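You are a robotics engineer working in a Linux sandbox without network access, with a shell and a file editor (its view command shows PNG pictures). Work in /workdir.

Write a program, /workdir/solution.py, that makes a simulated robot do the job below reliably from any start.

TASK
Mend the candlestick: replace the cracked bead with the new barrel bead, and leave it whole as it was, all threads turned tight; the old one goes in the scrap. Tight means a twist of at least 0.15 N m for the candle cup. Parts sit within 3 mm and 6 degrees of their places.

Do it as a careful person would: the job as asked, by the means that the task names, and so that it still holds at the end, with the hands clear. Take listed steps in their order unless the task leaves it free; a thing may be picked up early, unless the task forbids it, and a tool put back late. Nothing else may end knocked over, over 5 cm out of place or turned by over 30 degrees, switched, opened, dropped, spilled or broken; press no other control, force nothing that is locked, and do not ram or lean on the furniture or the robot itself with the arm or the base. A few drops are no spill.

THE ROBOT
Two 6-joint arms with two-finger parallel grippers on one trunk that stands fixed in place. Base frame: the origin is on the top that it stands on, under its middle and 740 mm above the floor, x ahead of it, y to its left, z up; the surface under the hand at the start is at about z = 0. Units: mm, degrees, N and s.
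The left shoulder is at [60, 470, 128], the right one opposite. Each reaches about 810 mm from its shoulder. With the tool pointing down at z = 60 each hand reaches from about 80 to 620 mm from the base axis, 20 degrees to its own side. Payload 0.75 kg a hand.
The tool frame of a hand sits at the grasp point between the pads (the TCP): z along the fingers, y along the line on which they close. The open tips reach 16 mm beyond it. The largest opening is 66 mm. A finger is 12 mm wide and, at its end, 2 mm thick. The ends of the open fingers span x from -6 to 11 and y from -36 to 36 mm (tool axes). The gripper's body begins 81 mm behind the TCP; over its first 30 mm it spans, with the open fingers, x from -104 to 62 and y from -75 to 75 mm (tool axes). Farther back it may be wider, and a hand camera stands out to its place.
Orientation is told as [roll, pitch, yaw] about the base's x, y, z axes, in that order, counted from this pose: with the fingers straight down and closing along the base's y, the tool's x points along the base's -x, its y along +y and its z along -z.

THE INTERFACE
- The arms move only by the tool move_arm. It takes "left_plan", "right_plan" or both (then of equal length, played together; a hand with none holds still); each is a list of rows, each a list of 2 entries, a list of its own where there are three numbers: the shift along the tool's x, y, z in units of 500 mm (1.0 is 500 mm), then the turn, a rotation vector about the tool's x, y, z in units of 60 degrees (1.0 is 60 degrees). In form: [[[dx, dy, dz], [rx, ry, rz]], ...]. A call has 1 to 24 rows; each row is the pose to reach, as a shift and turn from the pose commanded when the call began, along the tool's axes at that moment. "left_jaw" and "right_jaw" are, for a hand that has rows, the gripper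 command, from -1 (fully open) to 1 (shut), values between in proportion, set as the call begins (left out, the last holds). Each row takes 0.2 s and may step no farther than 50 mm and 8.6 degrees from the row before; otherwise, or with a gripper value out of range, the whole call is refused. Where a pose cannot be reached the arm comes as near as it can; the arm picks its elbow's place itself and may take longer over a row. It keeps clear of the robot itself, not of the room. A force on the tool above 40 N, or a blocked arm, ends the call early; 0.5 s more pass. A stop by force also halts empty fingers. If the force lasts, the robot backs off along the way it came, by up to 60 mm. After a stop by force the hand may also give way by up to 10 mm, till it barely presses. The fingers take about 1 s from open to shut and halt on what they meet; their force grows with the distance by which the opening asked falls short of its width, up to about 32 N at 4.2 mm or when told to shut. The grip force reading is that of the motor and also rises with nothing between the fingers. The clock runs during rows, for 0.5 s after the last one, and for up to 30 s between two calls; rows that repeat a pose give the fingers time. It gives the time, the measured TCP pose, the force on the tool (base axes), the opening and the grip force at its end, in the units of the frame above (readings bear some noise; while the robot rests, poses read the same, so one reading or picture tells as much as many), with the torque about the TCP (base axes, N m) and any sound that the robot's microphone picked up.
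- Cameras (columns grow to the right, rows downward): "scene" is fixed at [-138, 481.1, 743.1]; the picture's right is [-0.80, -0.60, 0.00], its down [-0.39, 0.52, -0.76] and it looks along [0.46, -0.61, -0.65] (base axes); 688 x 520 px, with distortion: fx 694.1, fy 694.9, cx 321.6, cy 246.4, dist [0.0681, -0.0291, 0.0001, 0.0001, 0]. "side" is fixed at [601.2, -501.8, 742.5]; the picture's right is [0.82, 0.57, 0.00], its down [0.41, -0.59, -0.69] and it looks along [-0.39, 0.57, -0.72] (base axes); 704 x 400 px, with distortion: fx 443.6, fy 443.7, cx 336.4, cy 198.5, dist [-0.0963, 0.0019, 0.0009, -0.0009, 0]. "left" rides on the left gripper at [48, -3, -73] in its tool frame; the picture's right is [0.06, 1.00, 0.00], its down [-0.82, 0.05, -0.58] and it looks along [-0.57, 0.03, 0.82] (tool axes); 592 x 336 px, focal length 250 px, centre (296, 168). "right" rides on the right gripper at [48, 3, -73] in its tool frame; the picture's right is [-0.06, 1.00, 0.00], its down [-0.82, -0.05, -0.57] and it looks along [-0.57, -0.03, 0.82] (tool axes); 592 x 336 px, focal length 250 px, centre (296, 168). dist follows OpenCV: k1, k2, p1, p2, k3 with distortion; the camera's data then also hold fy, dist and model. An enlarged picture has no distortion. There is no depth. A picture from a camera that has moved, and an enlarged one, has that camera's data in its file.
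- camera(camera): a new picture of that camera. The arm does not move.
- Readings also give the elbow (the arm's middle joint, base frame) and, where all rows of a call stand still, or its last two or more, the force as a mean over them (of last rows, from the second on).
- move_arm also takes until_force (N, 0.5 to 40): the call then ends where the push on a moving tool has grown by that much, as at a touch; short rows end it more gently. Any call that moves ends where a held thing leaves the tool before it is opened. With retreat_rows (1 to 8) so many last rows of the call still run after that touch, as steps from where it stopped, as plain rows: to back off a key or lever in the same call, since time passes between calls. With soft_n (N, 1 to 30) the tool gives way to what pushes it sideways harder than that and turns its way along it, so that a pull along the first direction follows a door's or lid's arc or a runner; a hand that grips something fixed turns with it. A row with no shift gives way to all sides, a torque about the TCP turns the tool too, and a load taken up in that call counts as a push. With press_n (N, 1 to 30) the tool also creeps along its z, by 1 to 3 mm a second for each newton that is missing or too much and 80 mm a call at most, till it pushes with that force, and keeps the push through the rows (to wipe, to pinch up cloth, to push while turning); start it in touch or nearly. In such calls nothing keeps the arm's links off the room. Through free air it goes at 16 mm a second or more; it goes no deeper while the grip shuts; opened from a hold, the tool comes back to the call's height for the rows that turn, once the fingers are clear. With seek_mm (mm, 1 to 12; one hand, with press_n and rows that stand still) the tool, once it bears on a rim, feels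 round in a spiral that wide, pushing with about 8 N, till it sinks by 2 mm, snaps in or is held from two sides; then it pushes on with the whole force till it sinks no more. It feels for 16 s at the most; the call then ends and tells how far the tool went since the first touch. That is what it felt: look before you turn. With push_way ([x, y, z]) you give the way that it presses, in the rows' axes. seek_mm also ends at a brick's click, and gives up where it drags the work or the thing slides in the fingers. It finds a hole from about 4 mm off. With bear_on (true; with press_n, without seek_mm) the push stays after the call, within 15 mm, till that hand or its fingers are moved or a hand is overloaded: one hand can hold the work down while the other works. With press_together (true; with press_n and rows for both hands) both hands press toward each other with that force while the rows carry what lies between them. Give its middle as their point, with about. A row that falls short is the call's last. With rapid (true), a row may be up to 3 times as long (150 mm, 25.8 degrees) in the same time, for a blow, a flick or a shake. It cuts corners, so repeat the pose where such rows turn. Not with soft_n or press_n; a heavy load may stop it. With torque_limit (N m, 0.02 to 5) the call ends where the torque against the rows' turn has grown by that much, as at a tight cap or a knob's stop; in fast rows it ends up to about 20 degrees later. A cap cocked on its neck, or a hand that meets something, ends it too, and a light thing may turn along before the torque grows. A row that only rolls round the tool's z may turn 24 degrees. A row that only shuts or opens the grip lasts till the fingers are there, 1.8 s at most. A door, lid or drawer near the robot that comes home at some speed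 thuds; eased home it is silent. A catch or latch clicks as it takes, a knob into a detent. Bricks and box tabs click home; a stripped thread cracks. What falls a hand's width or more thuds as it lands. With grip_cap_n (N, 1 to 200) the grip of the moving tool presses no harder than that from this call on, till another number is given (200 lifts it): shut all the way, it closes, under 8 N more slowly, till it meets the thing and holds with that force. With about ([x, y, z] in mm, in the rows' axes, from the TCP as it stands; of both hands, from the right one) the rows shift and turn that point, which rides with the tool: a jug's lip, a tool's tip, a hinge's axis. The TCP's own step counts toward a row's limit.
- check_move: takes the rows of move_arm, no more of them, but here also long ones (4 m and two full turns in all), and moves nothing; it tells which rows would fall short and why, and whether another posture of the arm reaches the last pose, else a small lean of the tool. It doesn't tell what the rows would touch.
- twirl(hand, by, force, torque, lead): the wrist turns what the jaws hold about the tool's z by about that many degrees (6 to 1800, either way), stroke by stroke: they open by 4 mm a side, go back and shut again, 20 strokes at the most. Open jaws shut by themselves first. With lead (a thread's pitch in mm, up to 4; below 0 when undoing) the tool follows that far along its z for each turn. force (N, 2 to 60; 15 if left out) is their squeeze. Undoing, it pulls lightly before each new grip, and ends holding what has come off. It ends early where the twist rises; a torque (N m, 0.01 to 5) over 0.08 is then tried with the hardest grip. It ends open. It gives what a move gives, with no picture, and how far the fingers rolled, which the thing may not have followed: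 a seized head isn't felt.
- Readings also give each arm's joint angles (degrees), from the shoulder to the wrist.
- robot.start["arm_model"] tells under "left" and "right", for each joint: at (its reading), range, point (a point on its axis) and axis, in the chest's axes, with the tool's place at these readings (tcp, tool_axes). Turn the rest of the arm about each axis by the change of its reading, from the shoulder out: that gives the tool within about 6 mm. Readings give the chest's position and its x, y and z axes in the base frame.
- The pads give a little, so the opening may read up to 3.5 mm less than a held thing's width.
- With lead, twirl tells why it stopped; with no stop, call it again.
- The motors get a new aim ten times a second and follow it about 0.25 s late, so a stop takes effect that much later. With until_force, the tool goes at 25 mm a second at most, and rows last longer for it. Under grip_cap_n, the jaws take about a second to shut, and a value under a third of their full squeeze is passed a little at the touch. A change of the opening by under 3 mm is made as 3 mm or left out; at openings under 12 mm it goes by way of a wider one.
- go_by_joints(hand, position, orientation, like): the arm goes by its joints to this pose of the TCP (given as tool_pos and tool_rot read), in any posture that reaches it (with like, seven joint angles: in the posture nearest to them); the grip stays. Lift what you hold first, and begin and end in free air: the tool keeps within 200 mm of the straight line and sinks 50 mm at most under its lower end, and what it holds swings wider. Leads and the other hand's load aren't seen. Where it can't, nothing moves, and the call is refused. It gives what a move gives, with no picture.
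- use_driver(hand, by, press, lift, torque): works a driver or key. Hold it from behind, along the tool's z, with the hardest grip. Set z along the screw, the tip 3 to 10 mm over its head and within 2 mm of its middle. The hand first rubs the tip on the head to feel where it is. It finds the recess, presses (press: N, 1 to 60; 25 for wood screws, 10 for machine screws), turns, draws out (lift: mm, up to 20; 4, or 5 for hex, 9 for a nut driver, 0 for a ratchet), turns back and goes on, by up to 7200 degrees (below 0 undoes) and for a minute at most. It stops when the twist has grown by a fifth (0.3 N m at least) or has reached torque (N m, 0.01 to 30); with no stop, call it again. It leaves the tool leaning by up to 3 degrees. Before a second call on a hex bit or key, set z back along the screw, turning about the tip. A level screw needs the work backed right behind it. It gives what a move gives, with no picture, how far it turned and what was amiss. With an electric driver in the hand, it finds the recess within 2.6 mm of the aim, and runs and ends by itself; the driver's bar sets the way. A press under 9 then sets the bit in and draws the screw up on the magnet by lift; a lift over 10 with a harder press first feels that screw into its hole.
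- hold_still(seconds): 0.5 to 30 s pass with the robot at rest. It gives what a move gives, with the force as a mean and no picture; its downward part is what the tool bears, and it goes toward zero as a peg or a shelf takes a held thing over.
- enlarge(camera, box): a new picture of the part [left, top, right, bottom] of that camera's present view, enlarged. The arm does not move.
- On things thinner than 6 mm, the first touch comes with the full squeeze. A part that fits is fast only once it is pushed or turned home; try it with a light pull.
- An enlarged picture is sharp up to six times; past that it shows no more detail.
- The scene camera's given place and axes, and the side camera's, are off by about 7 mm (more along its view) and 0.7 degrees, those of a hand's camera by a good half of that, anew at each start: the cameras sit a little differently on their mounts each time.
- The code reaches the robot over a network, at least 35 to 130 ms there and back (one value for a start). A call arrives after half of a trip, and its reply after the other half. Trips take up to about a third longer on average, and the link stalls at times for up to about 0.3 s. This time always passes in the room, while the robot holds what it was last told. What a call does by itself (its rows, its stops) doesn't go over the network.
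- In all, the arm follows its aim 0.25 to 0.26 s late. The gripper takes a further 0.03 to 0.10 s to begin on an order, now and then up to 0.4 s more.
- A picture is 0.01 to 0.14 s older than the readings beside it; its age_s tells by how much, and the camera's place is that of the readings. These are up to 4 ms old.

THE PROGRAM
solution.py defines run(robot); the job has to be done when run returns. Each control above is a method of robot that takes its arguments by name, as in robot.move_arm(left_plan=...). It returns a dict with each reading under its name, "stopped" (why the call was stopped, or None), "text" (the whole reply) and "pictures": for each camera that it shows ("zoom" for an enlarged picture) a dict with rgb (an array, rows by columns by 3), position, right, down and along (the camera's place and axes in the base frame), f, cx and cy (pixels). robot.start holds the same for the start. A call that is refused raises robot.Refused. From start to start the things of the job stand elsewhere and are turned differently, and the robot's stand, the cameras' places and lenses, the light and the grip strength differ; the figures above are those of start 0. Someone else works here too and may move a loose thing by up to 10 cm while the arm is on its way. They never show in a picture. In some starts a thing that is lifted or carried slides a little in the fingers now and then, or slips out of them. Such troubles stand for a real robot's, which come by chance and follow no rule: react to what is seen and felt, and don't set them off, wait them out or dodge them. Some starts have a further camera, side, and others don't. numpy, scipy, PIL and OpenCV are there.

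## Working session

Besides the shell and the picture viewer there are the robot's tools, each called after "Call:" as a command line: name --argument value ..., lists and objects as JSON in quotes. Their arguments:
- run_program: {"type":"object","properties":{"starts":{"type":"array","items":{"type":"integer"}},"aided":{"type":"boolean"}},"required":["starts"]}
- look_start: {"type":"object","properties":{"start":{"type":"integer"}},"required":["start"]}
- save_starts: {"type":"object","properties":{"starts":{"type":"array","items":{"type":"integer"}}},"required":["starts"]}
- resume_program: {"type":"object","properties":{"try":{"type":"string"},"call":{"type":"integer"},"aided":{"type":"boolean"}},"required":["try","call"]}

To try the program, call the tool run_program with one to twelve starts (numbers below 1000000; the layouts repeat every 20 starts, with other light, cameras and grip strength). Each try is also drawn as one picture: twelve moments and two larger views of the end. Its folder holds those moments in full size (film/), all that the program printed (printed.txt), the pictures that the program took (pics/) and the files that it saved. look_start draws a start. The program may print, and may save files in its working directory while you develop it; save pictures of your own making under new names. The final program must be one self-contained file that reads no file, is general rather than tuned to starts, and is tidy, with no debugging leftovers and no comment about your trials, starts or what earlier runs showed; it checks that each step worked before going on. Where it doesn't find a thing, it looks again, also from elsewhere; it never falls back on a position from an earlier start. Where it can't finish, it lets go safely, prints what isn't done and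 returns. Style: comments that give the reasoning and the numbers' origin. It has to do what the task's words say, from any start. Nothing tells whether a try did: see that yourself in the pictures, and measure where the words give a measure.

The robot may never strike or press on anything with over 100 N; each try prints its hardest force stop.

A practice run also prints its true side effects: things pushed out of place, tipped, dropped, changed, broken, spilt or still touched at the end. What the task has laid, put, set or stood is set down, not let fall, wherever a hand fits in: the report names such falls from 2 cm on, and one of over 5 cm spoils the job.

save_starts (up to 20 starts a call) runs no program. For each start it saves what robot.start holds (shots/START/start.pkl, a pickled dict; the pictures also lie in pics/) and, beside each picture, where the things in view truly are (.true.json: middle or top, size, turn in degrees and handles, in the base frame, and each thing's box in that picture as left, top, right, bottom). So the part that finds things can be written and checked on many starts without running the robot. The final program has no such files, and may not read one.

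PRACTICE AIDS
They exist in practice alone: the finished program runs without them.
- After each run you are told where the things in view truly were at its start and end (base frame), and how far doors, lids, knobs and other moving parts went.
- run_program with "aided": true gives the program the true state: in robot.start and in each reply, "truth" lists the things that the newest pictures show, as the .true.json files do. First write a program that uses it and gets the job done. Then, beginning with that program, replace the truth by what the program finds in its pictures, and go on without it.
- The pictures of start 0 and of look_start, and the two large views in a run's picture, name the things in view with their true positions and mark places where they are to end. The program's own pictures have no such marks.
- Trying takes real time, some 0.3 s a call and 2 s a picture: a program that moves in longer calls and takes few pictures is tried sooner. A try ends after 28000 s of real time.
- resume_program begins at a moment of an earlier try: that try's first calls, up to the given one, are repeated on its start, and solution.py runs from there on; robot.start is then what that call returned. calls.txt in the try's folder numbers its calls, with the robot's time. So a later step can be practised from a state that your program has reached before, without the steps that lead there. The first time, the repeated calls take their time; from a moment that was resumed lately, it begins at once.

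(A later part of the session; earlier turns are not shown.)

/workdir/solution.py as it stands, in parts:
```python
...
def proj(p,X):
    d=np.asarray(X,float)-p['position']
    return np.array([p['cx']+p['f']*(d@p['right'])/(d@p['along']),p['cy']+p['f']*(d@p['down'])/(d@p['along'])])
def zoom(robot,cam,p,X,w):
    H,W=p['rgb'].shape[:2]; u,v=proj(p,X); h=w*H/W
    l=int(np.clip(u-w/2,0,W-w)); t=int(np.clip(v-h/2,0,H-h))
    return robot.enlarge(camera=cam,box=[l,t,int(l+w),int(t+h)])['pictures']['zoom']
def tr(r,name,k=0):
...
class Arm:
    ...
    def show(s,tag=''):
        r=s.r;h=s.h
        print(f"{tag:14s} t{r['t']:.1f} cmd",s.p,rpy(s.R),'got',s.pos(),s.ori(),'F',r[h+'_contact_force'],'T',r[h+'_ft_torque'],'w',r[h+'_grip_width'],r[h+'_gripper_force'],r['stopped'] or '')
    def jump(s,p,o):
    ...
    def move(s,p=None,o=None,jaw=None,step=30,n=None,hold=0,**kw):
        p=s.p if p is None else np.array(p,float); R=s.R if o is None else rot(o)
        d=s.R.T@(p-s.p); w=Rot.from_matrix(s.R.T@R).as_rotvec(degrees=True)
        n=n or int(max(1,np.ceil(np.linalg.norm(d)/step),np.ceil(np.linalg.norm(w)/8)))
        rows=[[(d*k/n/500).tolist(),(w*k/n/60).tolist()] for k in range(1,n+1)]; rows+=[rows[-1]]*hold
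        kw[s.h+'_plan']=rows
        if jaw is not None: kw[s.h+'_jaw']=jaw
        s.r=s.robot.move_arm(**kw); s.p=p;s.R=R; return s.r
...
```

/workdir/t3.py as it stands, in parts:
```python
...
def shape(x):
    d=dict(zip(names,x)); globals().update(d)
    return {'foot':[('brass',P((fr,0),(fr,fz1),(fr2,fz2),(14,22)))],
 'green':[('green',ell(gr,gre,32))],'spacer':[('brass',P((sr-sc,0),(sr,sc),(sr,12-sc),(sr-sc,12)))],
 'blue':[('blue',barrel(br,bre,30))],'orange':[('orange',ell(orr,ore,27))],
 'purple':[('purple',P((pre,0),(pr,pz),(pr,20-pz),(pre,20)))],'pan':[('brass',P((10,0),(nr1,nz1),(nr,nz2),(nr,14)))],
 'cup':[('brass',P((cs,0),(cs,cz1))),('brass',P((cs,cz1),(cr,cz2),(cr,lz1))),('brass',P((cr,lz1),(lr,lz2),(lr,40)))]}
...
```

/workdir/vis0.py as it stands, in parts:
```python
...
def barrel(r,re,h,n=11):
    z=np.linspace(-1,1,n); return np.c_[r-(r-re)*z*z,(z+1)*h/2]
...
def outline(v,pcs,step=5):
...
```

```bash
mkdir -p /workdir/src; cd /workdir/src; cat > a_geom.py <<'E'
import cv2
import numpy as np

UP = np.array([0.0, 0.0, 1.0])
DEG = np.pi / 180


class Trouble(Exception):
    """A step could not be done, nor put right."""


# ---------------------------------------------------------------- geometry

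def norm(v):
    return np.linalg.norm(v, axis=-1)


def unit(v):
    return v / (norm(v)[..., None] + 1e-12)


def ramp(x, zero, one):
    return np.clip((x - zero) / (one - zero), 0, 1)


def rotation(vector):
    return cv2.Rodrigues(np.asarray(vector, float))[0]


def rotvec(matrix):
    return cv2.Rodrigues(np.ascontiguousarray(matrix))[0].ravel()


def squared_up(axes):
    """The rotation nearest to three rounded axes."""
    u, _, vt = np.linalg.svd(np.array(axes, float).T)
    return u @ vt


def angle(a, b):
    return np.arccos(np.clip(unit(a) @ unit(b), -1, 1)) / DEG


def heading(v):
    return np.arctan2(v[1], v[0]) / DEG


def level(azimuth):
    return np.array([np.cos(azimuth * DEG), np.sin(azimuth * DEG), 0.0])


def from_rpy(roll, pitch, yaw):
    """Tool axes, as columns, from the interface's three angles."""
    return (rotation([0, 0, yaw * DEG]) @ rotation([0, pitch * DEG, 0])
            @ rotation([roll * DEG, 0, 0]) @ np.diag([-1.0, 1.0, -1.0]))


def hand_axes(azimuth, lean):
    """Fingers down, leaning forward along an azimuth; the jaws close level."""
    return from_rpy(0, -lean, azimuth)


def turns_about(point, axes=np.eye(3)):
    """Twists (turn, shift at the origin) of unit turns about lines through a point."""
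    return np.vstack([axes, np.cross(point, axes.T).T])


def shifts_along(axes=np.eye(3)):
    return np.vstack([np.zeros((3, 3)), axes])


# ---------------------------------------------------------------- the parts

def rounded(radius, end_radius, height, power):
    """Profile of a bead with flat ends: power 2 gives a ball, power 1 a barrel."""
    t = np.linspace(-1, 1, 11)
    r = (radius ** power - (radius ** power - end_radius ** power) * t * t) ** (1 / power)
    return np.c_[r, (t + 1) * height / 2]


# Every part is turned about its bore. Each is given as convex pieces: a colour
# and a profile of (radius, height above the part's underside) in mm, measured
# from the parts' outlines in enlarged pictures.
SHAPES = {
    'foot': [('brass', [(56.1, 0), (56.1, 7.4), (50.5, 11.3), (14, 22)])],
    'green': [('green', rounded(20.2, 12.9, 32, 2))],
    'spacer': [('brass', [(11.5, 0), (13.35, 1.8), (13.35, 10.2), (11.5, 12)])],
    'barrel': [('blue', rounded(17.7, 12.5, 30, 1))],
    'orange': [('orange', rounded(17.0, 10.4, 27, 2))],
    'purple': [('purple', [(8.75, 0), (14.5, 6), (14.5, 14), (8.75, 20)])],
    'pan': [('brass', [(10, 0), (24.9, 2.9), (27.8, 5.1), (27.8, 14)])],
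    'cup': [('brass', [(8.9, 0), (8.9, 11)]),
            ('brass', [(8.9, 11), (14.4, 15), (14.4, 35.7)]),
            ('brass', [(14.4, 35.7), (15.9, 38.4), (15.9, 40)])],
    'rod': [('steel', [(3, 0), (3, 175), (2, 176)])],
}
RING = np.array([level(a) for a in np.arange(0, 360, 6)])


class Piece:
    """A convex solid of revolution, set at a height on its body's axis."""

    def __init__(self, colour, profile, height):
        self.colour = colour
        self.r, self.z = (np.array(profile, float) + [0, height]).T
        self.points = (self.r[:, None, None] * RING + self.z[:, None, None] * UP).reshape(-1, 3)

    def contains(self, local):
        radius = np.interp(local[..., 2], self.z, self.r, left=0, right=0)
        return local[..., 0] ** 2 + local[..., 1] ** 2 < radius ** 2


def pieces_of(stack):
    return [Piece(colour, profile, height) for shape, height in stack for colour, profile in SHAPES[shape]]


# ---------------------------------------------------------------- what is believed

class Belief:
    """One Gaussian over all that is unsure: the arms' and cameras' errors and the things' places."""

    def __init__(self):
        self.x, self.cov = np.zeros(0), np.zeros((0, 0))

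    def add(self, sigma):
        slots = len(self.x) + np.arange(len(sigma))
        self.x = np.pad(self.x, (0, len(sigma)))
        self.cov = np.pad(self.cov, (0, len(sigma)))
        self.reset(slots, 0, sigma)
        return slots

    def reset(self, slots, value, sigma):
        self.x[slots] = value
        self.cov[slots, :] = 0
        self.cov[:, slots] = 0
        self.cov[slots, slots] = np.square(sigma)

    def widen(self, slots, sigma):
        self.cov[slots, slots] += np.square(sigma)

    def spread(self, slots, twists):
        """Twists that belong to some slots, as columns of the whole state."""
        out = np.zeros((6, len(self.x)))
        out[:, slots] = twists
        return out


class Body:
    """A thing turned about its z axis. It rests in the room or rides in a hand."""

    def __init__(self, belief, name, stack):
        self.belief, self.name = belief, name
        self.slots = belief.add(np.ones(6))
        self.axes, self.holder = np.eye(3), None
        self.restack(stack)

    def restack(self, stack):
        self.pieces = pieces_of(stack)
        self.height = max(p.z[-1] for p in self.pieces)
        self.radius = max(p.r.max() for p in self.pieces)

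    def put(self, base, sigma, tilt=0.02, axes=np.eye(3), holder=None):
        """Starts afresh from a pose in the room; the sigmas are in mm and degrees."""
        middle = base + axes[:, 2] * self.height / 2
        if holder:
            tcp, tool = holder.pose()
            middle, axes = tool.T @ (middle - tcp), tool.T @ axes
        self.axes, self.holder, self.pivot = axes, holder, self.height / 2
        self.belief.reset(self.slots, np.r_[0, 0, 0, middle], np.r_[np.full(3, tilt * DEG), np.ones(3) * sigma])

    def local_pose(self):
        x = self.belief.x[self.slots]
        axes = rotation(x[:3]) @ self.axes
        return x[3:] - axes[:, 2] * self.pivot, axes

    def pose(self):
        """The middle of the underside and the axes, in the room."""
        base, axes = self.local_pose()
        if self.holder:
            tcp, tool = self.holder.pose()
            return tcp + tool @ base, tool @ axes
        return base, axes

    def at(self, height=0.0):
        base, axes = self.pose()
        return base + height * axes[:, 2]

    def twists(self):
        frame = self.holder.pose()[1] if self.holder else np.eye(3)
        own = np.hstack([turns_about(self.at(self.pivot), frame), shifts_along(frame)])
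        return self.belief.spread(self.slots, own) + (self.holder.twists() if self.holder else 0)
E
cat > b_vision.py <<'E'


# ---------------------------------------------------------------- seeing

# Hue, its half width (degrees) and the least saturation of each glaze and of brass.
COLOURS = {'blue': (226, 18, 0.42), 'green': (148, 28, 0.35), 'orange': (29, 14, 0.5),
           'purple': (272, 24, 0.35), 'brass': (42, 18, 0.38), 'red': (358, 14, 0.42)}


def likeness(rgb, colour):
    """From 0 to 1: how well each pixel matches a colour."""
    hue, sat, val = cv2.split(cv2.cvtColor(np.ascontiguousarray(rgb, np.float32) / 255, cv2.COLOR_RGB2HSV))
    middle, width, least = COLOURS[colour]
    return (ramp(np.abs((hue - middle + 180) % 360 - 180), width + 6, width - 2)
            * ramp(sat, least - 0.08, least + 0.08) * ramp(val * sat, 0.04, 0.09))


class FixedCamera:
    """A camera in the room; its given pose is off by about 7 mm and 0.7 degrees."""

    def __init__(self, belief, name):
        self.belief, self.name = belief, name
        self.slots = belief.add([0.7 * DEG] * 3 + [9] * 3)

    def camera_pose(self, view):
        x = self.belief.x[self.slots]
        return view.given_place + x[3:], rotation(x[:3]) @ view.given_axes

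    def camera_twists(self, view):
        return self.belief.spread(self.slots, np.hstack([turns_about(view.place), shifts_along()]))


class View:
    """A picture without distortion, seen from where its camera is believed to be."""

    def __init__(self, picture, camera):
        self.camera, self.rgb = camera, np.asarray(picture['rgb'], np.float32)
        self.given_place = np.array(picture['position'], float)
        self.given_axes = squared_up([picture['right'], picture['down'], picture['along']])
        self.f, self.centre = picture['f'], np.array([picture['cx'], picture['cy']], float)
        self.size = np.array(self.rgb.shape[1::-1])
        if picture.get('dist') is not None:
            ideal = np.array([[self.f, 0, self.centre[0]], [0, self.f, self.centre[1]], [0, 0, 1]])
            lens = ideal.copy()
            lens[1, 1] = picture.get('fy', self.f)
            self.rgb = cv2.undistort(self.rgb, lens, np.array(picture['dist'], float), None, ideal)

    def refresh(self):
        self.place, self.axes = self.camera.camera_pose(self)
        return self

    def depth(self, points):
        return (points - self.place) @ self.axes[:, 2]

    def pixel(self, points):
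        d = (points - self.place) @ self.axes
        return self.centre + self.f * d[..., :2] / np.maximum(d[..., 2:], 1.0)

    def ray(self, pixels):
        uv = (np.asarray(pixels, float) - self.centre) / self.f
        return unit(np.concatenate([uv, np.ones_like(uv[..., :1])], -1) @ self.axes.T)

    def on_level(self, pixels, z):
        ray = self.ray(pixels)
        return self.place + ray * (z - self.place[2]) / np.minimum(ray[..., 2:], -1e-3)

    def shows(self, points, margin=3):
        uv = self.pixel(points)
        return ((uv > margin) & (uv < self.size - margin)).all(-1) & (self.depth(points) > 10)

    def sample(self, pixels, image=None):
        uv = (pixels - 0.5).astype(np.float32)
        return cv2.remap(self.rgb if image is None else image, uv[..., 0], uv[..., 1],
                         cv2.INTER_LINEAR, borderMode=cv2.BORDER_REPLICATE)

    def across(self, points, normals, steps):
        """Colours along each point's normal, smoothed along the outline."""
        line = self.pixel(points)[:, None] + normals[:, None] * steps[:, None]
        tangent = (normals[:, ::-1] * [-1, 1])[:, None]
        return sum(self.sample(line + k * tangent) for k in (-1.5, 0, 1.5)) / 3

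    def pull(self, points, normals):
        """Rows that tell how far (mm) a twist of these points moves them along their normals."""
        lean = -((self.pixel(points) - self.centre) * normals).sum(1) / self.f
        direction = np.c_[normals, lean] @ self.axes.T
        return np.c_[np.cross(points, direction), direction]


SIGHT_LINE = np.r_[np.arange(-20, 30, 2.0), np.arange(30, 220, 5.0)]


def outlines(view, bodies, spacing=5):
    """Yields (body, piece, points, outward normals in the picture) of the outlines in sight."""
    poses = [body.pose() for body in bodies]
    for body, (base, axes) in zip(bodies, poses):
        for piece in body.pieces:
            cloud = base + piece.points @ axes.T
            if view.depth(cloud).min() < 10:
                continue
            uv = view.pixel(cloud)
            hull = cv2.convexHull(uv.astype(np.float32), returnPoints=False)[:, 0]
            hull = np.r_[hull, hull[0]]
            sides = np.diff(uv[hull], axis=0)
            run = np.r_[0, np.cumsum(norm(sides) + 1e-9)]
            along = np.arange(0, run[-1], spacing)
            points = np.stack([np.interp(along, run, cloud[hull, k]) for k in range(3)], 1)
            normals = unit(sides)[np.searchsorted(run, along, 'right') - 1][:, ::-1] * [1, -1]
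            normals *= np.sign(((view.pixel(points) - uv.mean(0)) * normals).sum(1))[:, None]
            seen = view.shows(points)
            points, normals = points[seen], normals[seen]
            # A line of sight just outside the outline must not meet a piece in
            # front of it, nor one of the same colour behind it.
            line = ((points + 0.4 * normals @ view.axes[:, :2].T)[:, None]
                    + unit(view.place - points)[:, None] * SIGHT_LINE[:, None])
            seen = np.ones(len(points), bool)
            for other, (other_base, other_axes) in zip(bodies, poses):
                local = (line - other_base) @ other_axes
                for cover in other.pieces:
                    if cover is not piece:
                        hit = cover.contains(local)
                        seen &= ~(hit if cover.colour == piece.colour else hit[:, SIGHT_LINE > -2]).any(1)
            if seen.sum() > 2:
                yield body, piece, points[seen], normals[seen]


def find_edges(view, points, normals, colour, reach):
    """Distance (px) along each normal to where a colour ends, and whether it was found."""
    side = 4
    steps = np.arange(-reach - side, reach + side + 1.0)
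    rgb = view.across(points, normals, steps)
    contrast = np.pad(norm(rgb[:, 2:] - rgb[:, :-2]), ((0, 0), (1, 1)))
    inside = -np.log(rgb.mean(2) + 8) * 1.5 if colour == 'dark' else likeness(rgb, colour)
    total = np.pad(np.cumsum(inside, 1), ((0, 0), (1, 0)))
    i = np.arange(side, len(steps) - side)
    drop = (total[:, i] - total[:, i - side] - total[:, i + side + 1] + total[:, i + 1]) / side
    if colour == 'steel':
        drop = np.ones_like(drop)
    best = (np.clip(drop, 0, 1) * np.sqrt(contrast[:, i]) * (1 - 0.4 * (steps[i] / reach) ** 2)).argmax(1)
    rows, near = np.arange(len(best)), np.arange(-2, 3)
    weight = contrast[rows[:, None], i[best][:, None] + near] ** 2
    offset = steps[i[best]] + weight @ near / (weight.sum(1) + 1e-6)
    return offset, (drop[rows, best] > 0.4) & (contrast[rows, i[best]] > 8)


def adjust(belief, measure, reaches):
    """Fits the belief to edges, searched over ever shorter reaches (mm).

    measure(reach) gives, for each edge, how it depends on the state, its
    offset and its noise. The covariance after the fit and the surprise (the
    squared step in sigmas) are returned; the caller takes the fit or drops it.
    """
    for reach in reaches:
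        rows, offsets, noise = measure(reach)
        moved = belief.x - belief.before
        step = np.zeros(len(belief.x))
        for scale in np.geomspace(reach, reach / 4, 5):
            weight = (1 + ((offsets - rows @ step) / np.maximum(scale, noise)) ** 2) ** -2 / noise ** 2
            information = belief.information + rows.T @ (rows * weight[:, None])
            step = np.linalg.solve(information, rows.T @ (weight * offsets) - belief.information @ moved)
        belief.x = belief.x + step
    moved = belief.x - belief.before
    return np.linalg.inv(information), moved @ belief.information @ moved


def best_shift(view, body, bodies, reach):
    """The shift in the picture (px) at which a body's colours match best."""
    scale = min(1.0, view.depth(body.at(body.height / 2)) / view.f * 1.2)
    small = cv2.resize(view.rgb, None, fx=scale, fy=scale, interpolation=cv2.INTER_AREA)
    owner = np.zeros(small.shape[:2], np.int32)
    layers = []
    for other in bodies:
        base, axes = other.pose()
        for piece in other.pieces:
            if piece.colour != 'steel':
                far = abs((view.place - base) @ axes[:, 2] - piece.z.mean()) + norm(view.place - base)
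                code = list(COLOURS).index(piece.colour) + 1 if other is body else -1
                layers.append((far, code, view.pixel(base + piece.points @ axes.T)))
    for _, code, uv in sorted(layers, key=lambda layer: -layer[0]):
        cv2.fillConvexPoly(owner, cv2.convexHull(np.round(uv * scale - 0.5).astype(np.int32)), code)
    pad = int(reach * scale) + 1
    score = np.zeros((2 * pad + 1, 2 * pad + 1), np.float32)
    for code, colour in enumerate(COLOURS, 1):
        mask = (owner == code).astype(np.float32)
        if mask.sum() > 4:
            around = cv2.dilate(mask, np.ones((7, 7))) * (owner == 0)
            image = cv2.copyMakeBorder(likeness(small, colour), pad, pad, pad, pad, cv2.BORDER_CONSTANT)
            score += cv2.matchTemplate(image, (mask - 0.7 * around).astype(np.float32), cv2.TM_CCORR) / np.sqrt(mask.sum())
    steps = np.arange(-pad, pad + 1) / pad
    score *= 1 - 0.08 * np.add.outer(steps ** 2, steps ** 2)
    if score.max() <= 0:
        return np.zeros(2)
    return (np.array(np.unravel_index(score.argmax(), score.shape))[::-1] - pad) / scale


def fit(belief, views, bodies, least=0.3, surprise_limit=45):
    """Fits bodies to pictures. Keeps the result only if each body's outline was truly met."""
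    belief.before, belief.information = belief.x.copy(), np.linalg.inv(belief.cov)
    cov, doubt = belief.cov, 1.5
    for view in views:
        for body in bodies:
            view.refresh()
            middle = body.at(body.height / 2)[None].repeat(2, 0)
            rows = view.pull(middle, np.eye(2)) @ (body.twists() - view.camera.camera_twists(view))
            spread = rows @ cov @ rows.T
            sigma, px = np.sqrt(np.linalg.eigvalsh(spread)[1]), view.f / max(view.depth(middle[0]), 30)
            doubt = max(doubt, min(2 * sigma, 10))
            if sigma > 1.2:
                shift = best_shift(view, body, bodies, min(3.5 * sigma + 2, 60) * px) / px
                gain = cov @ rows.T @ np.linalg.inv(spread + np.eye(2))
                belief.x, cov = belief.x + gain @ shift, cov - gain @ rows @ cov
    met = {}

    def measure(reach):
        found = [(np.zeros((0, len(belief.x))), np.zeros(0), np.zeros(0))]
        met.update({body: np.zeros(2) for body in bodies})
        for view in views:
            camera = view.refresh().camera.camera_twists(view)
            twists = {body: body.twists() - camera for body in bodies}
            for body, piece, points, normals in outlines(view, bodies):
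                if piece.colour == 'steel' and reach > 2.1:
                    continue
                px = view.f / view.depth(points)
                offset, good = find_edges(view, points, normals, piece.colour, int(max(3, reach * px.mean())))
                # Edges of one piece err together, so a long outline counts as about ten.
                noise = np.maximum(0.12, 0.4 / px) * np.sqrt(max(1, good.sum() / 10))
                found.append(((view.pull(points, normals) @ twists[body])[good], (offset / px)[good], noise[good]))
                met[body] += (good & (abs(offset) < np.maximum(0.6 * px, 1.0))).sum(), len(points)
        return [np.concatenate(column) for column in zip(*found)]

    cov, surprise = adjust(belief, measure, np.r_[np.geomspace(doubt + 1.5, 1.5, 3 + int(doubt / 2)), 1.2, 1.2])
    share = min(hits / max(count, 20) for hits, count in met.values())
    good = share > least and surprise < surprise_limit
    note('fit', views, bodies, good, share, surprise)
    if good:
        belief.cov = (cov + cov.T) / 2
    else:
        belief.x = belief.before
    return share if good else 0


# The outline of a fingertip as the hand's camera sees it, in tool axes with y
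# counted from the pad's face: outer edge, tip and far edge.
FINGER = np.array([(12.6, 7.4, 3), (10, 1.6, 16), (10, 0.25, 16), (0.2, 0.15, 16), (-1.4, 0.75, -1)])


def finger_outline(view, opening):
    """Points (tool axes) on both fingertips' outlines and their outward normals in the picture."""
    tcp, tool = view.camera.pose()
    points, normals = [], []
    for side in (-1, 1):
        corners = (FINGER + [0, opening / 2, 0]) * [1, side, 1]
        uv = view.pixel(tcp + corners @ tool.T)
        for k, count in ((0, 12), (2, 12), (3, 12)):
            t = np.linspace(0.12, 0.88, count)[:, None]
            normal = unit(uv[k + 1] - uv[k])[::-1] * [1, -1]
            points.append(corners[k] * (1 - t) + corners[k + 1] * t)
            normals.append(np.tile(normal * np.sign((uv[k] + uv[k + 1] - uv[0] - uv[-1]) @ normal), (count, 1)))
    return np.vstack(points), np.vstack(normals)


def fit_fingers(belief, view):
    """Finds how a hand's camera sits on its mount from where it sees the open fingertips."""
    arm = view.camera
    belief.before, belief.information = belief.x.copy(), np.linalg.inv(belief.cov)
    tcp, tool = arm.pose()
    local, normals = finger_outline(view.refresh(), arm.opening)
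    steps = np.arange(-16, 16.1, 1.0)
    tries = np.stack(np.meshgrid(steps, steps, steps), -1).reshape(-1, 3)[::2]
    uv = view.pixel(tcp + (local[::2] - tries[:, None]) @ tool.T)
    light = np.log(cv2.GaussianBlur(view.rgb.mean(2), (0, 0), 2) + 8)
    rise = view.sample(uv + 4 * normals[::2], light) - view.sample(uv - 4 * normals[::2], light)
    belief.x[arm.mount[3:]] += tries[np.sqrt(np.clip(rise, 0, 1.5)).sum(1).argmax()]
    met = []

    def measure(reach):
        local, normals = finger_outline(view.refresh(), arm.opening)
        tcp, tool = arm.pose()
        points = tcp + local @ tool.T
        px = view.f / view.depth(points)
        offset, good = find_edges(view, points, normals, 'dark', int(max(3, reach * px.mean())))
        met.append((good & (abs(offset) < 0.3 * px)).mean())
        rows = view.pull(points, normals) @ (arm.twists() - arm.camera_twists(view))
        return rows[good], (offset / px)[good], np.full(good.sum(), 0.5)

    cov, surprise = adjust(belief, measure, (2, 1.5, 1, 1))
    good = met[-1] > 0.7
    note('fingers', view, good, met[-1], surprise)
    if good:
        belief.cov = (cov + cov.T) / 2
    else:
        belief.x = belief.before
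    return good


def blobs(view, colour, z, radius):
    """Places on a level where a patch of a colour, of about this radius, would lie; likeliest first."""
    mask = (likeness(view.rgb, colour) > 0.4).astype(np.uint8)
    mask = cv2.morphologyEx(mask, cv2.MORPH_CLOSE, np.ones((3, 3)))
    found = []
    for contour in cv2.findContours(mask, cv2.RETR_EXTERNAL, cv2.CHAIN_APPROX_SIMPLE)[0]:
        moments = cv2.moments(cv2.convexHull(contour))
        if moments['m00'] > 12:
            place = view.refresh().on_level(np.array([moments['m10'], moments['m01']]) / moments['m00'] + 0.5, z)
            size = moments['m00'] / (np.pi * (radius * view.f / max(view.depth(place), 1)) ** 2)
            if 0.2 < size < 2.5:
                found.append((abs(np.log(size)), place))
    return [place for _, place in sorted(found, key=lambda item: item[0])]
E
cat > c_arm.py <<'E'


# ---------------------------------------------------------------- the arms

JOINTS = [0, 1, 3, 4, 5, 6]        # the interface lists a seventh, which is locked
FULL_OPENING = 66.0


class Arm:
    """One arm: where it truly is, and how to make it go where it should."""

    def __init__(self, robot, belief, name):
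        self.robot, self.belief, self.name = robot, belief, name
        self.side = 1 if name == 'left' else -1
        model, start = robot.start['arm_model'][name], robot.start
        chest, chest_axes = np.array(start['chest position']), squared_up(start['chest axes'])
        self.zero = np.array(model['at'])[JOINTS] * DEG
        self.limits = np.array(model['range'])[JOINTS] * DEG
        self.pivots = chest + np.array(model['point'])[JOINTS] @ chest_axes.T
        self.hinges = unit(np.array(model['axis'])[JOINTS] @ chest_axes.T)
        self.zero_pose = chest + chest_axes @ model['tcp'], chest_axes @ squared_up(model['tool_axes'])
        self.shoulder = self.pivots[1]
        # The hand's camera in tool axes, as the interface gives it.
        self.lens = np.array([47.7, -2.85 * self.side, -73.1])
        self.lens_axes = squared_up([[0.06 * self.side, 0.9982, 0], [-0.8165, 0.049 * self.side, -0.5752],
                                     [-0.574, 0.0345 * self.side, 0.818]])
        # Why the readings are off: the joints' zeros (most at the wrist), bending
        # under weight, how the arm stands, how the camera sits, and a small
        # remainder that is new at every pose.
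        self.offsets = belief.add(np.array([1, 0.7, 0.7, 3, 2.5, 2]) * DEG)
        self.bending = belief.add(np.array([0.02, 0.25, 0.4, 1, 1, 0.02]) * DEG)
        self.stand = belief.add([0.5 * DEG] * 3 + [3] * 3)
        self.mount = belief.add([0.45 * DEG] * 3 + [6] * 3)
        self.remainder = belief.add(np.ones(6))
        # Why a joint rests off its command (degrees): sag per unit of load, half
        # the width of its friction band, that band's growth with the arm's reach,
        # and a drifting rest. These starting values are refined at every move.
        self.lag = np.array([[0, 0.24, 0, 0], [0.44, 0.02, 0.31, 0], [0.38, 0.2, 0.2, 0],
                             [1.3, 0.2, 0, 0], [0.8, 0.25, 0, 0], [0, 0.18, 0, 0]]) * DEG
        self.lag_cov = np.tile(np.diag(np.array([0.05, 0.06, 0.03, 0.3]) * DEG) ** 2, (6, 1, 1))
        self.q, self.jaw, self.load = self.zero.copy(), -1.0, None
        self.bias = np.zeros(6)
        self.read(start)
        self.lose_command()

    # -- kinematics

    def chain(self, q):
        """TCP, tool axes, and each joint's point and axis, at these joint angles."""
        turn, shift, pivots, hinges = np.eye(3), np.zeros(3), np.empty((6, 3)), np.empty((6, 3))
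        for j in range(6):
            pivots[j], hinges[j] = turn @ self.pivots[j] + shift, turn @ self.hinges[j]
            turn = turn @ rotation(self.hinges[j] * (q[j] - self.zero[j]))
            shift = pivots[j] - turn @ self.pivots[j]
        return turn @ self.zero_pose[0] + shift, turn @ self.zero_pose[1], pivots, hinges

    def solve(self, tcp, tool, q):
        """Joint angles near q that give a pose, and by how many mm they miss it."""
        q = q.copy()
        for _ in range(40):
            at, axes, pivots, hinges = self.chain(q)
            miss = np.r_[tcp - at, 200 * rotvec(tool @ axes.T)]
            if norm(miss) < 0.01:
                break
            jacobian = np.vstack([np.cross(hinges, at - pivots).T, 200 * hinges.T])
            step = np.linalg.solve(jacobian.T @ jacobian + 4 * np.eye(6), jacobian.T @ miss)
            q += step * min(1, 0.3 / abs(step).max())
        return q, norm(miss)

    def weight_on(self, q):
        """The arm's own weight on each joint, in units of a 300 mm lever."""
        tcp, _, pivots, hinges = self.chain(q)
        lever = np.cross(UP, hinges)
        return sum(share * ((point - pivots) * lever).sum(1) * (np.arange(6) <= last)
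                   for point, share, last in ((pivots[2], 0.3, 1), (pivots[4], 0.7, 2), (tcp, 0.7, 4))) / -300

    def true_chain(self, q):
        x = self.belief.x
        tcp, tool, pivots, hinges = self.chain(q + x[self.offsets] + x[self.bending] * self.weight_on(q))
        turn = rotation(x[self.stand[:3]])
        shift = self.shoulder + x[self.stand[3:]] - turn @ self.shoulder
        return turn @ tcp + shift, turn @ tool, pivots @ turn.T + shift, hinges @ turn.T

    def readings_for(self, tcp, tool, near):
        """The joint readings at which the hand truly has this pose, and by how much they miss."""
        x = self.belief.x
        turn = rotation(x[self.stand[:3]])
        q, miss = self.solve(self.shoulder + turn.T @ (tcp - self.shoulder - x[self.stand[3:]]),
                             turn.T @ tool, near + x[self.offsets])
        return q - x[self.offsets] - x[self.bending] * self.weight_on(q - x[self.offsets]), miss

    def posture(self, tcp, tool):
        """Readings for a pose, elbow up and wrist bent down; None if it is out of easy reach."""
        bearing = heading(tcp - 150 * tool[:, 2] - self.shoulder)
        roll = (heading(np.cross(tool[:, 1], UP)) - bearing + 180) % 360 - 180
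        q, miss = self.readings_for(tcp, tool, np.array([-self.side * bearing, 0, 85, 0, 60, -self.side * roll]) * DEG)
        return q if miss < 0.5 and self.easy(q) else None

    def easy(self, q):
        """Off the joints' stops, and neither elbow nor wrist straight, where the arm loses a freedom."""
        return ((q > self.limits[:, 0] + 4 * DEG).all() and (q < self.limits[:, 1] - 4 * DEG).all()
                and q[2] > 22 * DEG and q[4] > 12 * DEG and abs(q[3]) < 100 * DEG)

    def pose(self):
        """The true TCP and tool axes, as far as is known."""
        key = self.q.tobytes() + self.belief.x[self.offsets[0]:self.remainder[-1] + 1].tobytes()
        if key != self.pose_key:
            tcp, tool, _, _ = self.true_chain(self.q)
            x = self.belief.x[self.remainder]
            self.pose_key, self.pose_now = key, (tcp + x[3:], rotation(x[:3]) @ tool)
        return self.pose_now

    def twists(self):
        """How the tool's pose depends on the belief."""
        tcp, _, pivots, hinges = self.true_chain(self.q)
        joints = np.vstack([hinges.T, np.cross(pivots, hinges).T])
        return self.belief.spread(
            np.r_[self.offsets, self.bending, self.stand, self.remainder],
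            np.hstack([joints, joints * self.weight_on(self.q), turns_about(self.shoulder), shifts_along(),
                       turns_about(tcp), shifts_along()]))

    def camera_pose(self, view=None):
        tcp, tool = self.pose()
        x = self.belief.x[self.mount]
        return tcp + tool @ (self.lens + x[3:]), tool @ rotation(x[:3]) @ self.lens_axes

    def camera_twists(self, view):
        tool = self.pose()[1]
        return self.twists() + self.belief.spread(self.mount, np.hstack([turns_about(view.place, tool), shifts_along(tool)]))

    # -- readings

    def read(self, reply):
        self.reply, self.opening = reply, reply[self.name + '_grip_width']
        self.q_told = self.solve(np.array(reply[self.name + '_tool_pos']), from_rpy(*reply[self.name + '_tool_rot']),
                                 np.array(reply[self.name + '_joint angles'])[JOINTS] * DEG)[0]
        self.q, self.pose_key = self.q_told + self.bias, None
        self.belief.reset(self.remainder, 0, [0.08 * DEG] * 3 + [0.3] * 3)

    def read_view(self, view):
        """A picture carries the camera's place, which is a fresher reading of the arm."""
        tool = view.given_axes @ self.lens_axes.T
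        self.q = self.solve(view.given_place - tool @ self.lens, tool, self.q)[0]

    # -- moving

    def lag_terms(self, q, way):
        weight = self.weight_on(q)
        return np.c_[weight, -way, -way * abs(weight[1]), np.ones(6)]

    def command_for(self, q, way):
        """The command at which the joints come to rest at q, each arriving the given way (-1, 0, 1)."""
        return q - (self.lag * self.lag_terms(q, way)).sum(1)

    def lose_command(self):
        """After a stop the robot's aim is not told; take it to lie where the arm would rest."""
        self.lag[:, 3] = 0
        self.lag_cov[:, 3, :] = self.lag_cov[:, :, 3] = 0
        self.lag_cov[:, 3, 3] = (0.6 * DEG) ** 2
        self.way = np.zeros(6)
        self.command = self.command_for(self.q, self.way)

    def learn_lag(self):
        terms = self.lag_terms(self.q, self.way)
        self.lag_cov[:, 3, 3] += (0.1 * DEG) ** 2
        for j in np.flatnonzero(self.way):
            spread = self.lag_cov[j] @ terms[j]
            gain = spread / (terms[j] @ spread + (0.1 * DEG) ** 2)
            self.lag[j] += gain * (self.q[j] - self.command[j] - self.lag[j] @ terms[j])
            self.lag_cov[j] -= np.outer(gain, spread)

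    def send(self, commands, **options):
        """Plays commanded joint angles as rows. Tells whether all of them ran."""
        for first in range(0, len(commands), 24):
            tcp, tool = self.chain(self.command)[:2]
            rows = []
            for q in commands[first:first + 24]:
                at, axes = self.chain(q)[:2]
                rows.append([(tool.T @ (at - tcp) / 500).tolist(), (rotvec(tool.T @ axes) / (60 * DEG)).tolist()])
            reply = self.robot.move_arm(**{self.name + '_plan': rows, self.name + '_jaw': self.jaw}, **options)
            self.command = q
            self.read(reply)
            note('move', self, reply)
            if reply['stopped'] or 'short' in reply['text']:
                self.lose_command()
                return False
        return True

    def follow(self, path, learn=True, **options):
        """Goes through joint readings, one a row, leading each joint by its friction band."""
        commands, last = [], self.q
        for q in path:
            moves = abs(q - last) > 0.04 * DEG
            self.way = np.where(moves, np.sign(q - last), self.way)
            last = np.where(moves, q, last)
            commands.append(self.command_for(q, self.way))
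        done = self.send(self.paced(commands + commands[-1:]), **options)
        if done and learn:
            self.learn_lag()
        return done

    def paced(self, commands):
        """Splits steps that would pass a row's limits of 50 mm and 8.6 degrees."""
        out, last = [], self.command
        for q in commands:
            (a, a_axes), (b, b_axes) = self.chain(last)[:2], self.chain(q)[:2]
            count = int(max(norm(b - a) / 44, norm(rotvec(a_axes.T @ b_axes)) / (7.5 * DEG))) + 1
            out += [last + (q - last) * k / count for k in range(1, count + 1)]
            last = q
        return out

    def line_to(self, tcp, tool, step, start=None):
        """Joint readings along a straight line; None if part of it is out of reach."""
        q = self.q if start is None else start
        at, axes = self.true_chain(q)[:2]
        turn = rotvec(tool @ axes.T)
        count = int(max(norm(tcp - at) / step, norm(turn) / (5 * DEG))) + 1
        path = []
        for t in np.arange(1, count + 1) / count:
            q, miss = self.readings_for(at + t * (tcp - at), rotation(t * turn) @ axes, q)
            if miss > 0.5:
                return None
            path.append(q)
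        return path

    def straight(self, tcp, tool=None, step=12, **options):
        path = self.line_to(tcp, self.pose()[1] if tool is None else tool, step)
        if path is None:
            raise Trouble('the %s arm cannot reach that far' % self.name)
        return self.follow(path, **options)

    def settle(self, tcp, tool, within=0.7, tries=4):
        """Corrects the pose until it is met."""
        for _ in range(tries):
            at, axes = self.pose()
            if norm(at - tcp) < within and norm(rotvec(axes @ tool.T)) < within * DEG:
                break
            self.straight(tcp, tool)

    def relax(self, rows=1, **options):
        """Sets each command in the middle of its friction band, so that the arm neither creeps nor pushes."""
        self.way = np.zeros(6)
        return self.send(self.paced([self.command_for(self.q, self.way)] * rows), **options)

    def open_to(self, opening):
        self.jaw = float(np.clip(1 - 2 * opening / FULL_OPENING, -1, 1))
E
cat > dev.py <<'E'


# ======== development only
import os, time, pickle
np.set_printoptions(precision=2,suppress=True,linewidth=220)
DEV=dict(n=0,verbose=1,t=0,truth=None)
def _save(view,tag,marks):
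    im=np.clip(view.rgb[:,:,::-1],0,255).astype(np.uint8).copy()
    for uv,c in marks:
        for q in uv: cv2.circle(im,(int(q[0]),int(q[1])),0,c,-1)
    DEV['n']+=1; os.makedirs('dbg',exist_ok=True); cv2.putText(im,tag,(3,im.shape[0]-5),0,.45,(0,255,255),1)
    cv2.imwrite('dbg/%03d.jpg'%DEV['n'],im,[1,92]); return DEV['n']
def note(kind,*a):
    if kind=='fit':
        views,bodies,good,share,sur=a; ns=[]
        for v in views:
            v.refresh(); ns.append(_save(v,'%s %s %.2f %.0f %s'%(v.camera.name,'+'.join(b.name for b in bodies),share,sur,good),[(v.pixel(p),(255,0,255)) for _,_,p,_ in outlines(v,bodies)]))
        print('  fit',ns,[v.camera.name for v in views],'OK' if good else 'BAD','share %.2f surprise %.0f'%(share,sur),'; '.join('%s %s tilt %.1f'%(b.name,b.at(),angle(b.pose()[1][:,2],UP)) for b in bodies))
    elif kind=='fingers':
        v,good,share,sur=a; tcp,tool=v.camera.pose(); v.refresh()
        n=_save(v,'fingers',[(v.pixel(tcp+finger_outline(v,v.camera.opening)[0]@tool.T),(255,0,255))])
        x=v.camera.belief.x[v.camera.mount]; print('  fingers',n,v.camera.name,good,'%.2f %.0f'%(share,sur),x[:3]/DEG,x[3:])
    elif kind=='move':
        arm,r=a; h=arm.name; DEV['t']=r['t']
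        if DEV['verbose']>1 or r['stopped'] or 'short' in r['text']:
            p,R=arm.pose(); print('   t%.1f %s'%(r['t'],h),p,'lean %.1f'%angle(R[:,2],-UP),'F',r[h+'_contact_force'],'Tz',r[h+'_ft_torque'][2],'w',r[h+'_grip_width'],r[h+'_gripper_force'],r['stopped'] or '')
        ex=extra(r)
        if ex: print('    >>',ex)
    else: print('[%.0f]'%DEV['t'],kind,*a)
def extra(r):
    return [l for l in r['text'].split('\n') if not l.startswith(('t:','left_','right_','chest','left joints allow','right joints allow'))]
def truth(robot,*names):
    r=robot.camera(camera='scene')
    return [(t['name'],t['centre'],t['yaw'],t['tilt']) for t in r.get('truth',[]) if 'centre' in t and any(n in t['name'] for n in names)]
E
cat > /workdir/e.py <<'E'
STACK=[('rod',0),('foot',0),('green',30),('spacer',62),('barrel',74),('spacer',104),('orange',116),('purple',143),('pan',163),('cup',168)]
def shoot(robot,cam,pts=None,pad=12):
    if pts is None: pic=robot.camera(camera=cam.name)['pictures'][cam.name]
    else:
        v=cam.wide.refresh(); uv=v.pixel(pts); m=pad*v.f/v.depth(pts.mean(0))
        lo=np.clip(uv.min(0)-m,0,v.size-20); hi=np.clip(uv.max(0)+m,lo+20,v.size)
        pic=robot.enlarge(camera=cam.name,box=[int(lo[0]),int(lo[1]),int(hi[0]),int(hi[1])])['pictures']['zoom']
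    v=View(pic,cam)
    if isinstance(cam,Arm):
        q0=cam.q.copy(); p0=cam.chain(cam.q_told)[0]; cam.read_view(v); print('   cam-reading',cam.chain(cam.q)[0]-p0)
    return v.refresh()
def cloud(b):
    base,axes=b.pose(); return base+np.vstack([p.points for p in b.pieces])@axes.T
def joint_move(a,q,step=35):
    n=int(max(norm(a.chain(q)[0]-a.chain(a.q)[0])/step,abs(q-a.q).max()/(6*DEG)))+2
    t=np.arange(1,n+1)/n; t=.5*t+.5*(t*t*(3-2*t))
    return a.follow([a.q+(q-a.q)*k for k in t])
def view_pose(a,target,az,lean,dist):
    R=hand_axes(az,lean); return target-R@a.lens_axes[:,2]*dist-R@a.lens,R
def setup(robot):
    B=Belief(); L=Arm(robot,B,'left'); R=Arm(robot,B,'right'); C=FixedCamera(B,'scene')
    for c in (L,R,C): c.wide=View(robot.start['pictures'][c.name],c)
    S=Body(B,'stick',STACK[1:])
    for p in blobs(C.wide,'green',46,20):
        S.put(p*[1,1,0],[20,20,.01])
        if fit(B,[shoot(robot,C,cloud(S),30)],[S]): break
    joint_move(L,L.posture(np.array([220,300,280.]),hand_axes(-30,10)))
    for a in (R,L):
        az=heading(S.at()-a.shoulder)
        for k,(d,lean,dist,z) in enumerate(((0,0,300,110),(-60,5,270,110),(-30,35,220,105),(30,35,220,105),(60,5,270,110),(0,20,240,110))):
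            p,T=view_pose(a,S.at(z),az+d,lean,dist); q=a.posture(p,T)
            if q is None: print('no',k); continue
            joint_move(a,q); a.relax()
            if k==0: fit_fingers(B,shoot(robot,a,a.pose()[0]+np.array([[5,40,5],[5,-40,5]])@a.pose()[1].T,18))
            fit(B,[shoot(robot,a,cloud(S),30 if k==0 else 10)],[S])
            print(a.name,'off',B.x[a.offsets]/DEG,np.sqrt(np.diag(B.cov))[a.offsets]/DEG,'mount',B.x[a.mount[3:]],'miss',a.pose()[0]-p)
        joint_move(a,a.posture(np.array([220,300*a.side,280.]),hand_axes(-30*a.side,10)))
    return B,L,R,C,S
def run(robot):
    B,L,R,C,S=setup(robot); DEV['verbose']=2
    az=heading(S.at()-R.shoulder); T=hand_axes(az,0)
    joint_move(R,R.posture(S.at(245),T)); R.settle(S.at(238),T)
    fit(B,[shoot(robot,R,cloud(S))],[S])
    R.open_to(46); R.straight(S.at(203),T,step=8); R.settle(S.at(203),T)
    fit(B,[shoot(robot,R,cloud(S))],[S]); print(R.pose()[0]-S.at(203))
    R.jaw=1.; R.relax(5,grip_cap_n=30)
    print(truth(robot,'cup','foot'))
    for k in range(3):
        r=robot.twirl(hand='right',by=-90,force=30,lead=-1); R.read(r); note('move',R,r); print(r['text'] if k==0 else ''); print(truth(robot,'cup','foot','pan','green'))
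E
cd /workdir; cat > mk.sh <<'E'
#!/bin/bash
cd /workdir; cat src/[a-c]_*.py src/dev.py e.py > solution.py; python3 -m py_compile solution.py
E
chmod +x mk.sh; ./mk.sh
```

```text
(no output)
```

Call:
run_program --starts '[9]' --aided true

```text
start 9: the program ran to its end; ended at 163 s after 49 calls; force stops 0; side effects: none; picture: runs/007_start9/film.png
truly, at the start (base frame, mm): green ball bead middle [305.0, -90.0, 46.0], turned -90.0 degrees; brass spacer middle [305.0, -90.0, 68.0], turned -90.0 degrees; barrel bead middle [202.0, 162.0, 15.0], turned 70.0 degrees; brass spacer middle [305.0, -90.0, 110.0], turned -90.0 degrees; orange ball bead middle [305.0, -90.0, 129.0], turned -90.0 degrees; purple cone bead middle [305.0, -90.0, 153.0], turned -90.0 degrees; drip pan middle [305.0, -90.0, 170.0], turned -90.0 degrees; candle cup middle [305.0, -90.0, 188.0], turned -90.0 degrees; cracked bead middle [305.0, -90.0, 89.0], turned -90.0 degrees; scrap top [365.0, 110.0, 4.0], turned -90.0 degrees; candlestick foot middle [305.0, -90.0, 88.0], turned -90.0 degrees; scrap tray middle [365.0, 110.0, 11.0], turned -90.0 degrees; leaflet middle [552.0, -106.0, 133.0], turned -87.0 degrees; bead board middle [300.0, -305.0, 3.0], turned -90.0 degrees
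truly, at the end (base frame, mm): green ball bead middle [305.0, -90.0, 46.0], turned -89.0 degrees; brass spacer middle [305.0, -90.0, 68.0], turned -89.0 degrees; barrel bead middle [202.0, 162.0, 15.0], turned 70.0 degrees; brass spacer middle [305.0, -90.0, 110.0], turned -89.0 degrees; orange ball bead middle [305.0, -90.0, 130.0], turned -89.0 degrees; purple cone bead middle [305.0, -90.0, 153.0], turned -89.0 degrees; drip pan middle [305.0, -90.0, 170.0], turned -89.0 degrees; candle cup middle [305.0, -90.0, 188.0], turned 149.0 degrees; cracked bead middle [305.0, -90.0, 89.0], turned -89.0 degrees; scrap top [365.0, 110.0, 4.0], turned -90.0 degrees; candlestick foot middle [305.0, -90.0, 88.0], turned -89.0 degrees; leaflet middle [552.0, -106.0, 133.0], turned -87.0 degrees; scrap tray middle [365.0, 110.0, 11.0], turned -90.0 degrees; bead board middle [300.0, -305.0, 3.0], turned -90.0 degrees; oval stone middle [193.0, 452.0, 14.0], turned -112.0 degrees; square stone middle [253.0, 452.0, 13.0], turned -101.0 degrees
4  237.43] lean 0.4 F [1.3, 0.6, 2.0] Tz 0.04 w 66.0 0.0 
   t59.8 right [304.   -93.51 237.22] lean 0.1 F [3.7, 6.3, 1.0] Tz 0.06 w 66.0 0.0 
   cam-reading [-0.06  0.13 -0.19]
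  fit [12] ['right'] OK share 0.75 surprise 9 stick [303.23 -92.59  -0.  ] tilt 0.0
   t61.8 right [303.07 -92.   203.04] lean 0.3 F [4.3, 7.0, 1.9] Tz -0.04 w 46.0 0.1 
   cam-reading [-0.59  0.45  0.04]
  fit [13] ['right'] OK share 0.67 surprise 3 stick [303.   -92.55  -0.  ] tilt 0.0
[-0.4   1.5  -0.15]
   t63.6 right [303.81 -92.46 202.77] lean 0.3 F [-1.3, -3.1, -0.3] Tz -0.01 w 28.6 32.9 
[('candle cup', [305.0, -90.0, 188.0], -90.0, 0), ('candlestick foot', [305.0, -90.0, 88.0], -90.0, 0)]
   t128.5 right [306.18 -88.98 196.13] lean 0.5 F [3.3, 4.3, 1.5] Tz -0.05 w 66.0 0.1 
    >> ['fingers rolled: -60.0', 'strokes: 4']
t: 128.5
left_tool_pos: [216.5, 306.9, 275.0]
left_tool_rot: [0.2, -8.4, -28.4]
left_contact_force: [-0.3, 0.5, -1.2]
left_mean force: [0.1, -0.02, 0.21]
left_ft_torque: [0.0, 0.02, -0.03]
left_grip_width: 66.0
left_gripper_force: 0.1
left_joint angles: [48.9, -29.5, 0.0, 109.1, -3.1, 92.6, 20.1]
left_elbow: [-3.0, 542.0, 417.8]
right_tool_pos: [304.2, -86.5, 198.8]
right_tool_rot: [-3.0, -0.9, -162.1]
right_contact_force: [3.3, 4.3, 1.5]
right_mean force: [3.82, 5.08, 2.42]
right_ft_torque: [-0.12, -0.01, -0.05]
right_grip_width: 66.0
right_gripper_force: 0.1
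right_joint angles: [56.2, 18.3, 0.0, 71.0, 2.9, 89.6, -141.6]
right_elbow: [143.8, -344.9, 393.9]
chest position: [-0.0, -0.0, 128.0]
chest axes: [[1.0, 0.0, 0.0], [0.0, 1.0, 0.0], [0.0, 0.0, 1.0]]
fingers rolled: -60.0
strokes: 4
[('green ball bead', [305.0, -90.0, 46.0], -90.0, 0), ('drip pan', [305.0, -90.0, 170.0], -89.0, 0), ('candle cup', [305.0, -90.0, 188.0], -30.0, 0), ('candlestick foot', [305.0, -90.0, 88.0], -90.0, 0)]
   t149.7 right [304.75 -93.66 194.23] lean 0.9 F [-2.3, -3.7, -3.5] Tz -0.03 w 43.0 0.0 
    >> ['fingers rolled: -90.0', 'strokes: 2']

[('green ball bead', [305.0, -90.0, 46.0], -90.0, 0), ('drip pan', [305.0, -90.0, 170.0], -89.0, 0), ('candle cup', [305.0, -90.0, 188.0], 59.0, 0), ('candlestick foot', [305.0, -90.0, 88.0], -90.0, 0)]
   t163.3 right [304.46 -92.14 195.31] lean 0.7 F [-0.1, -0.4, -1.2] Tz 0.04 w 43.9 0.0 
    >> ['fingers rolled: -90.0', 'strokes: 2']

[('green ball bead', [305.0, -90.0, 46.0], -89.0, 0), ('drip pan', [305.0, -90.0, 170.0], -89.0, 0), ('candle cup', [305.0, -90.0, 188.0], 149.0, 0), ('candlestick foot', [305.0, -90.0, 88.0], -89.0, 0)]
```

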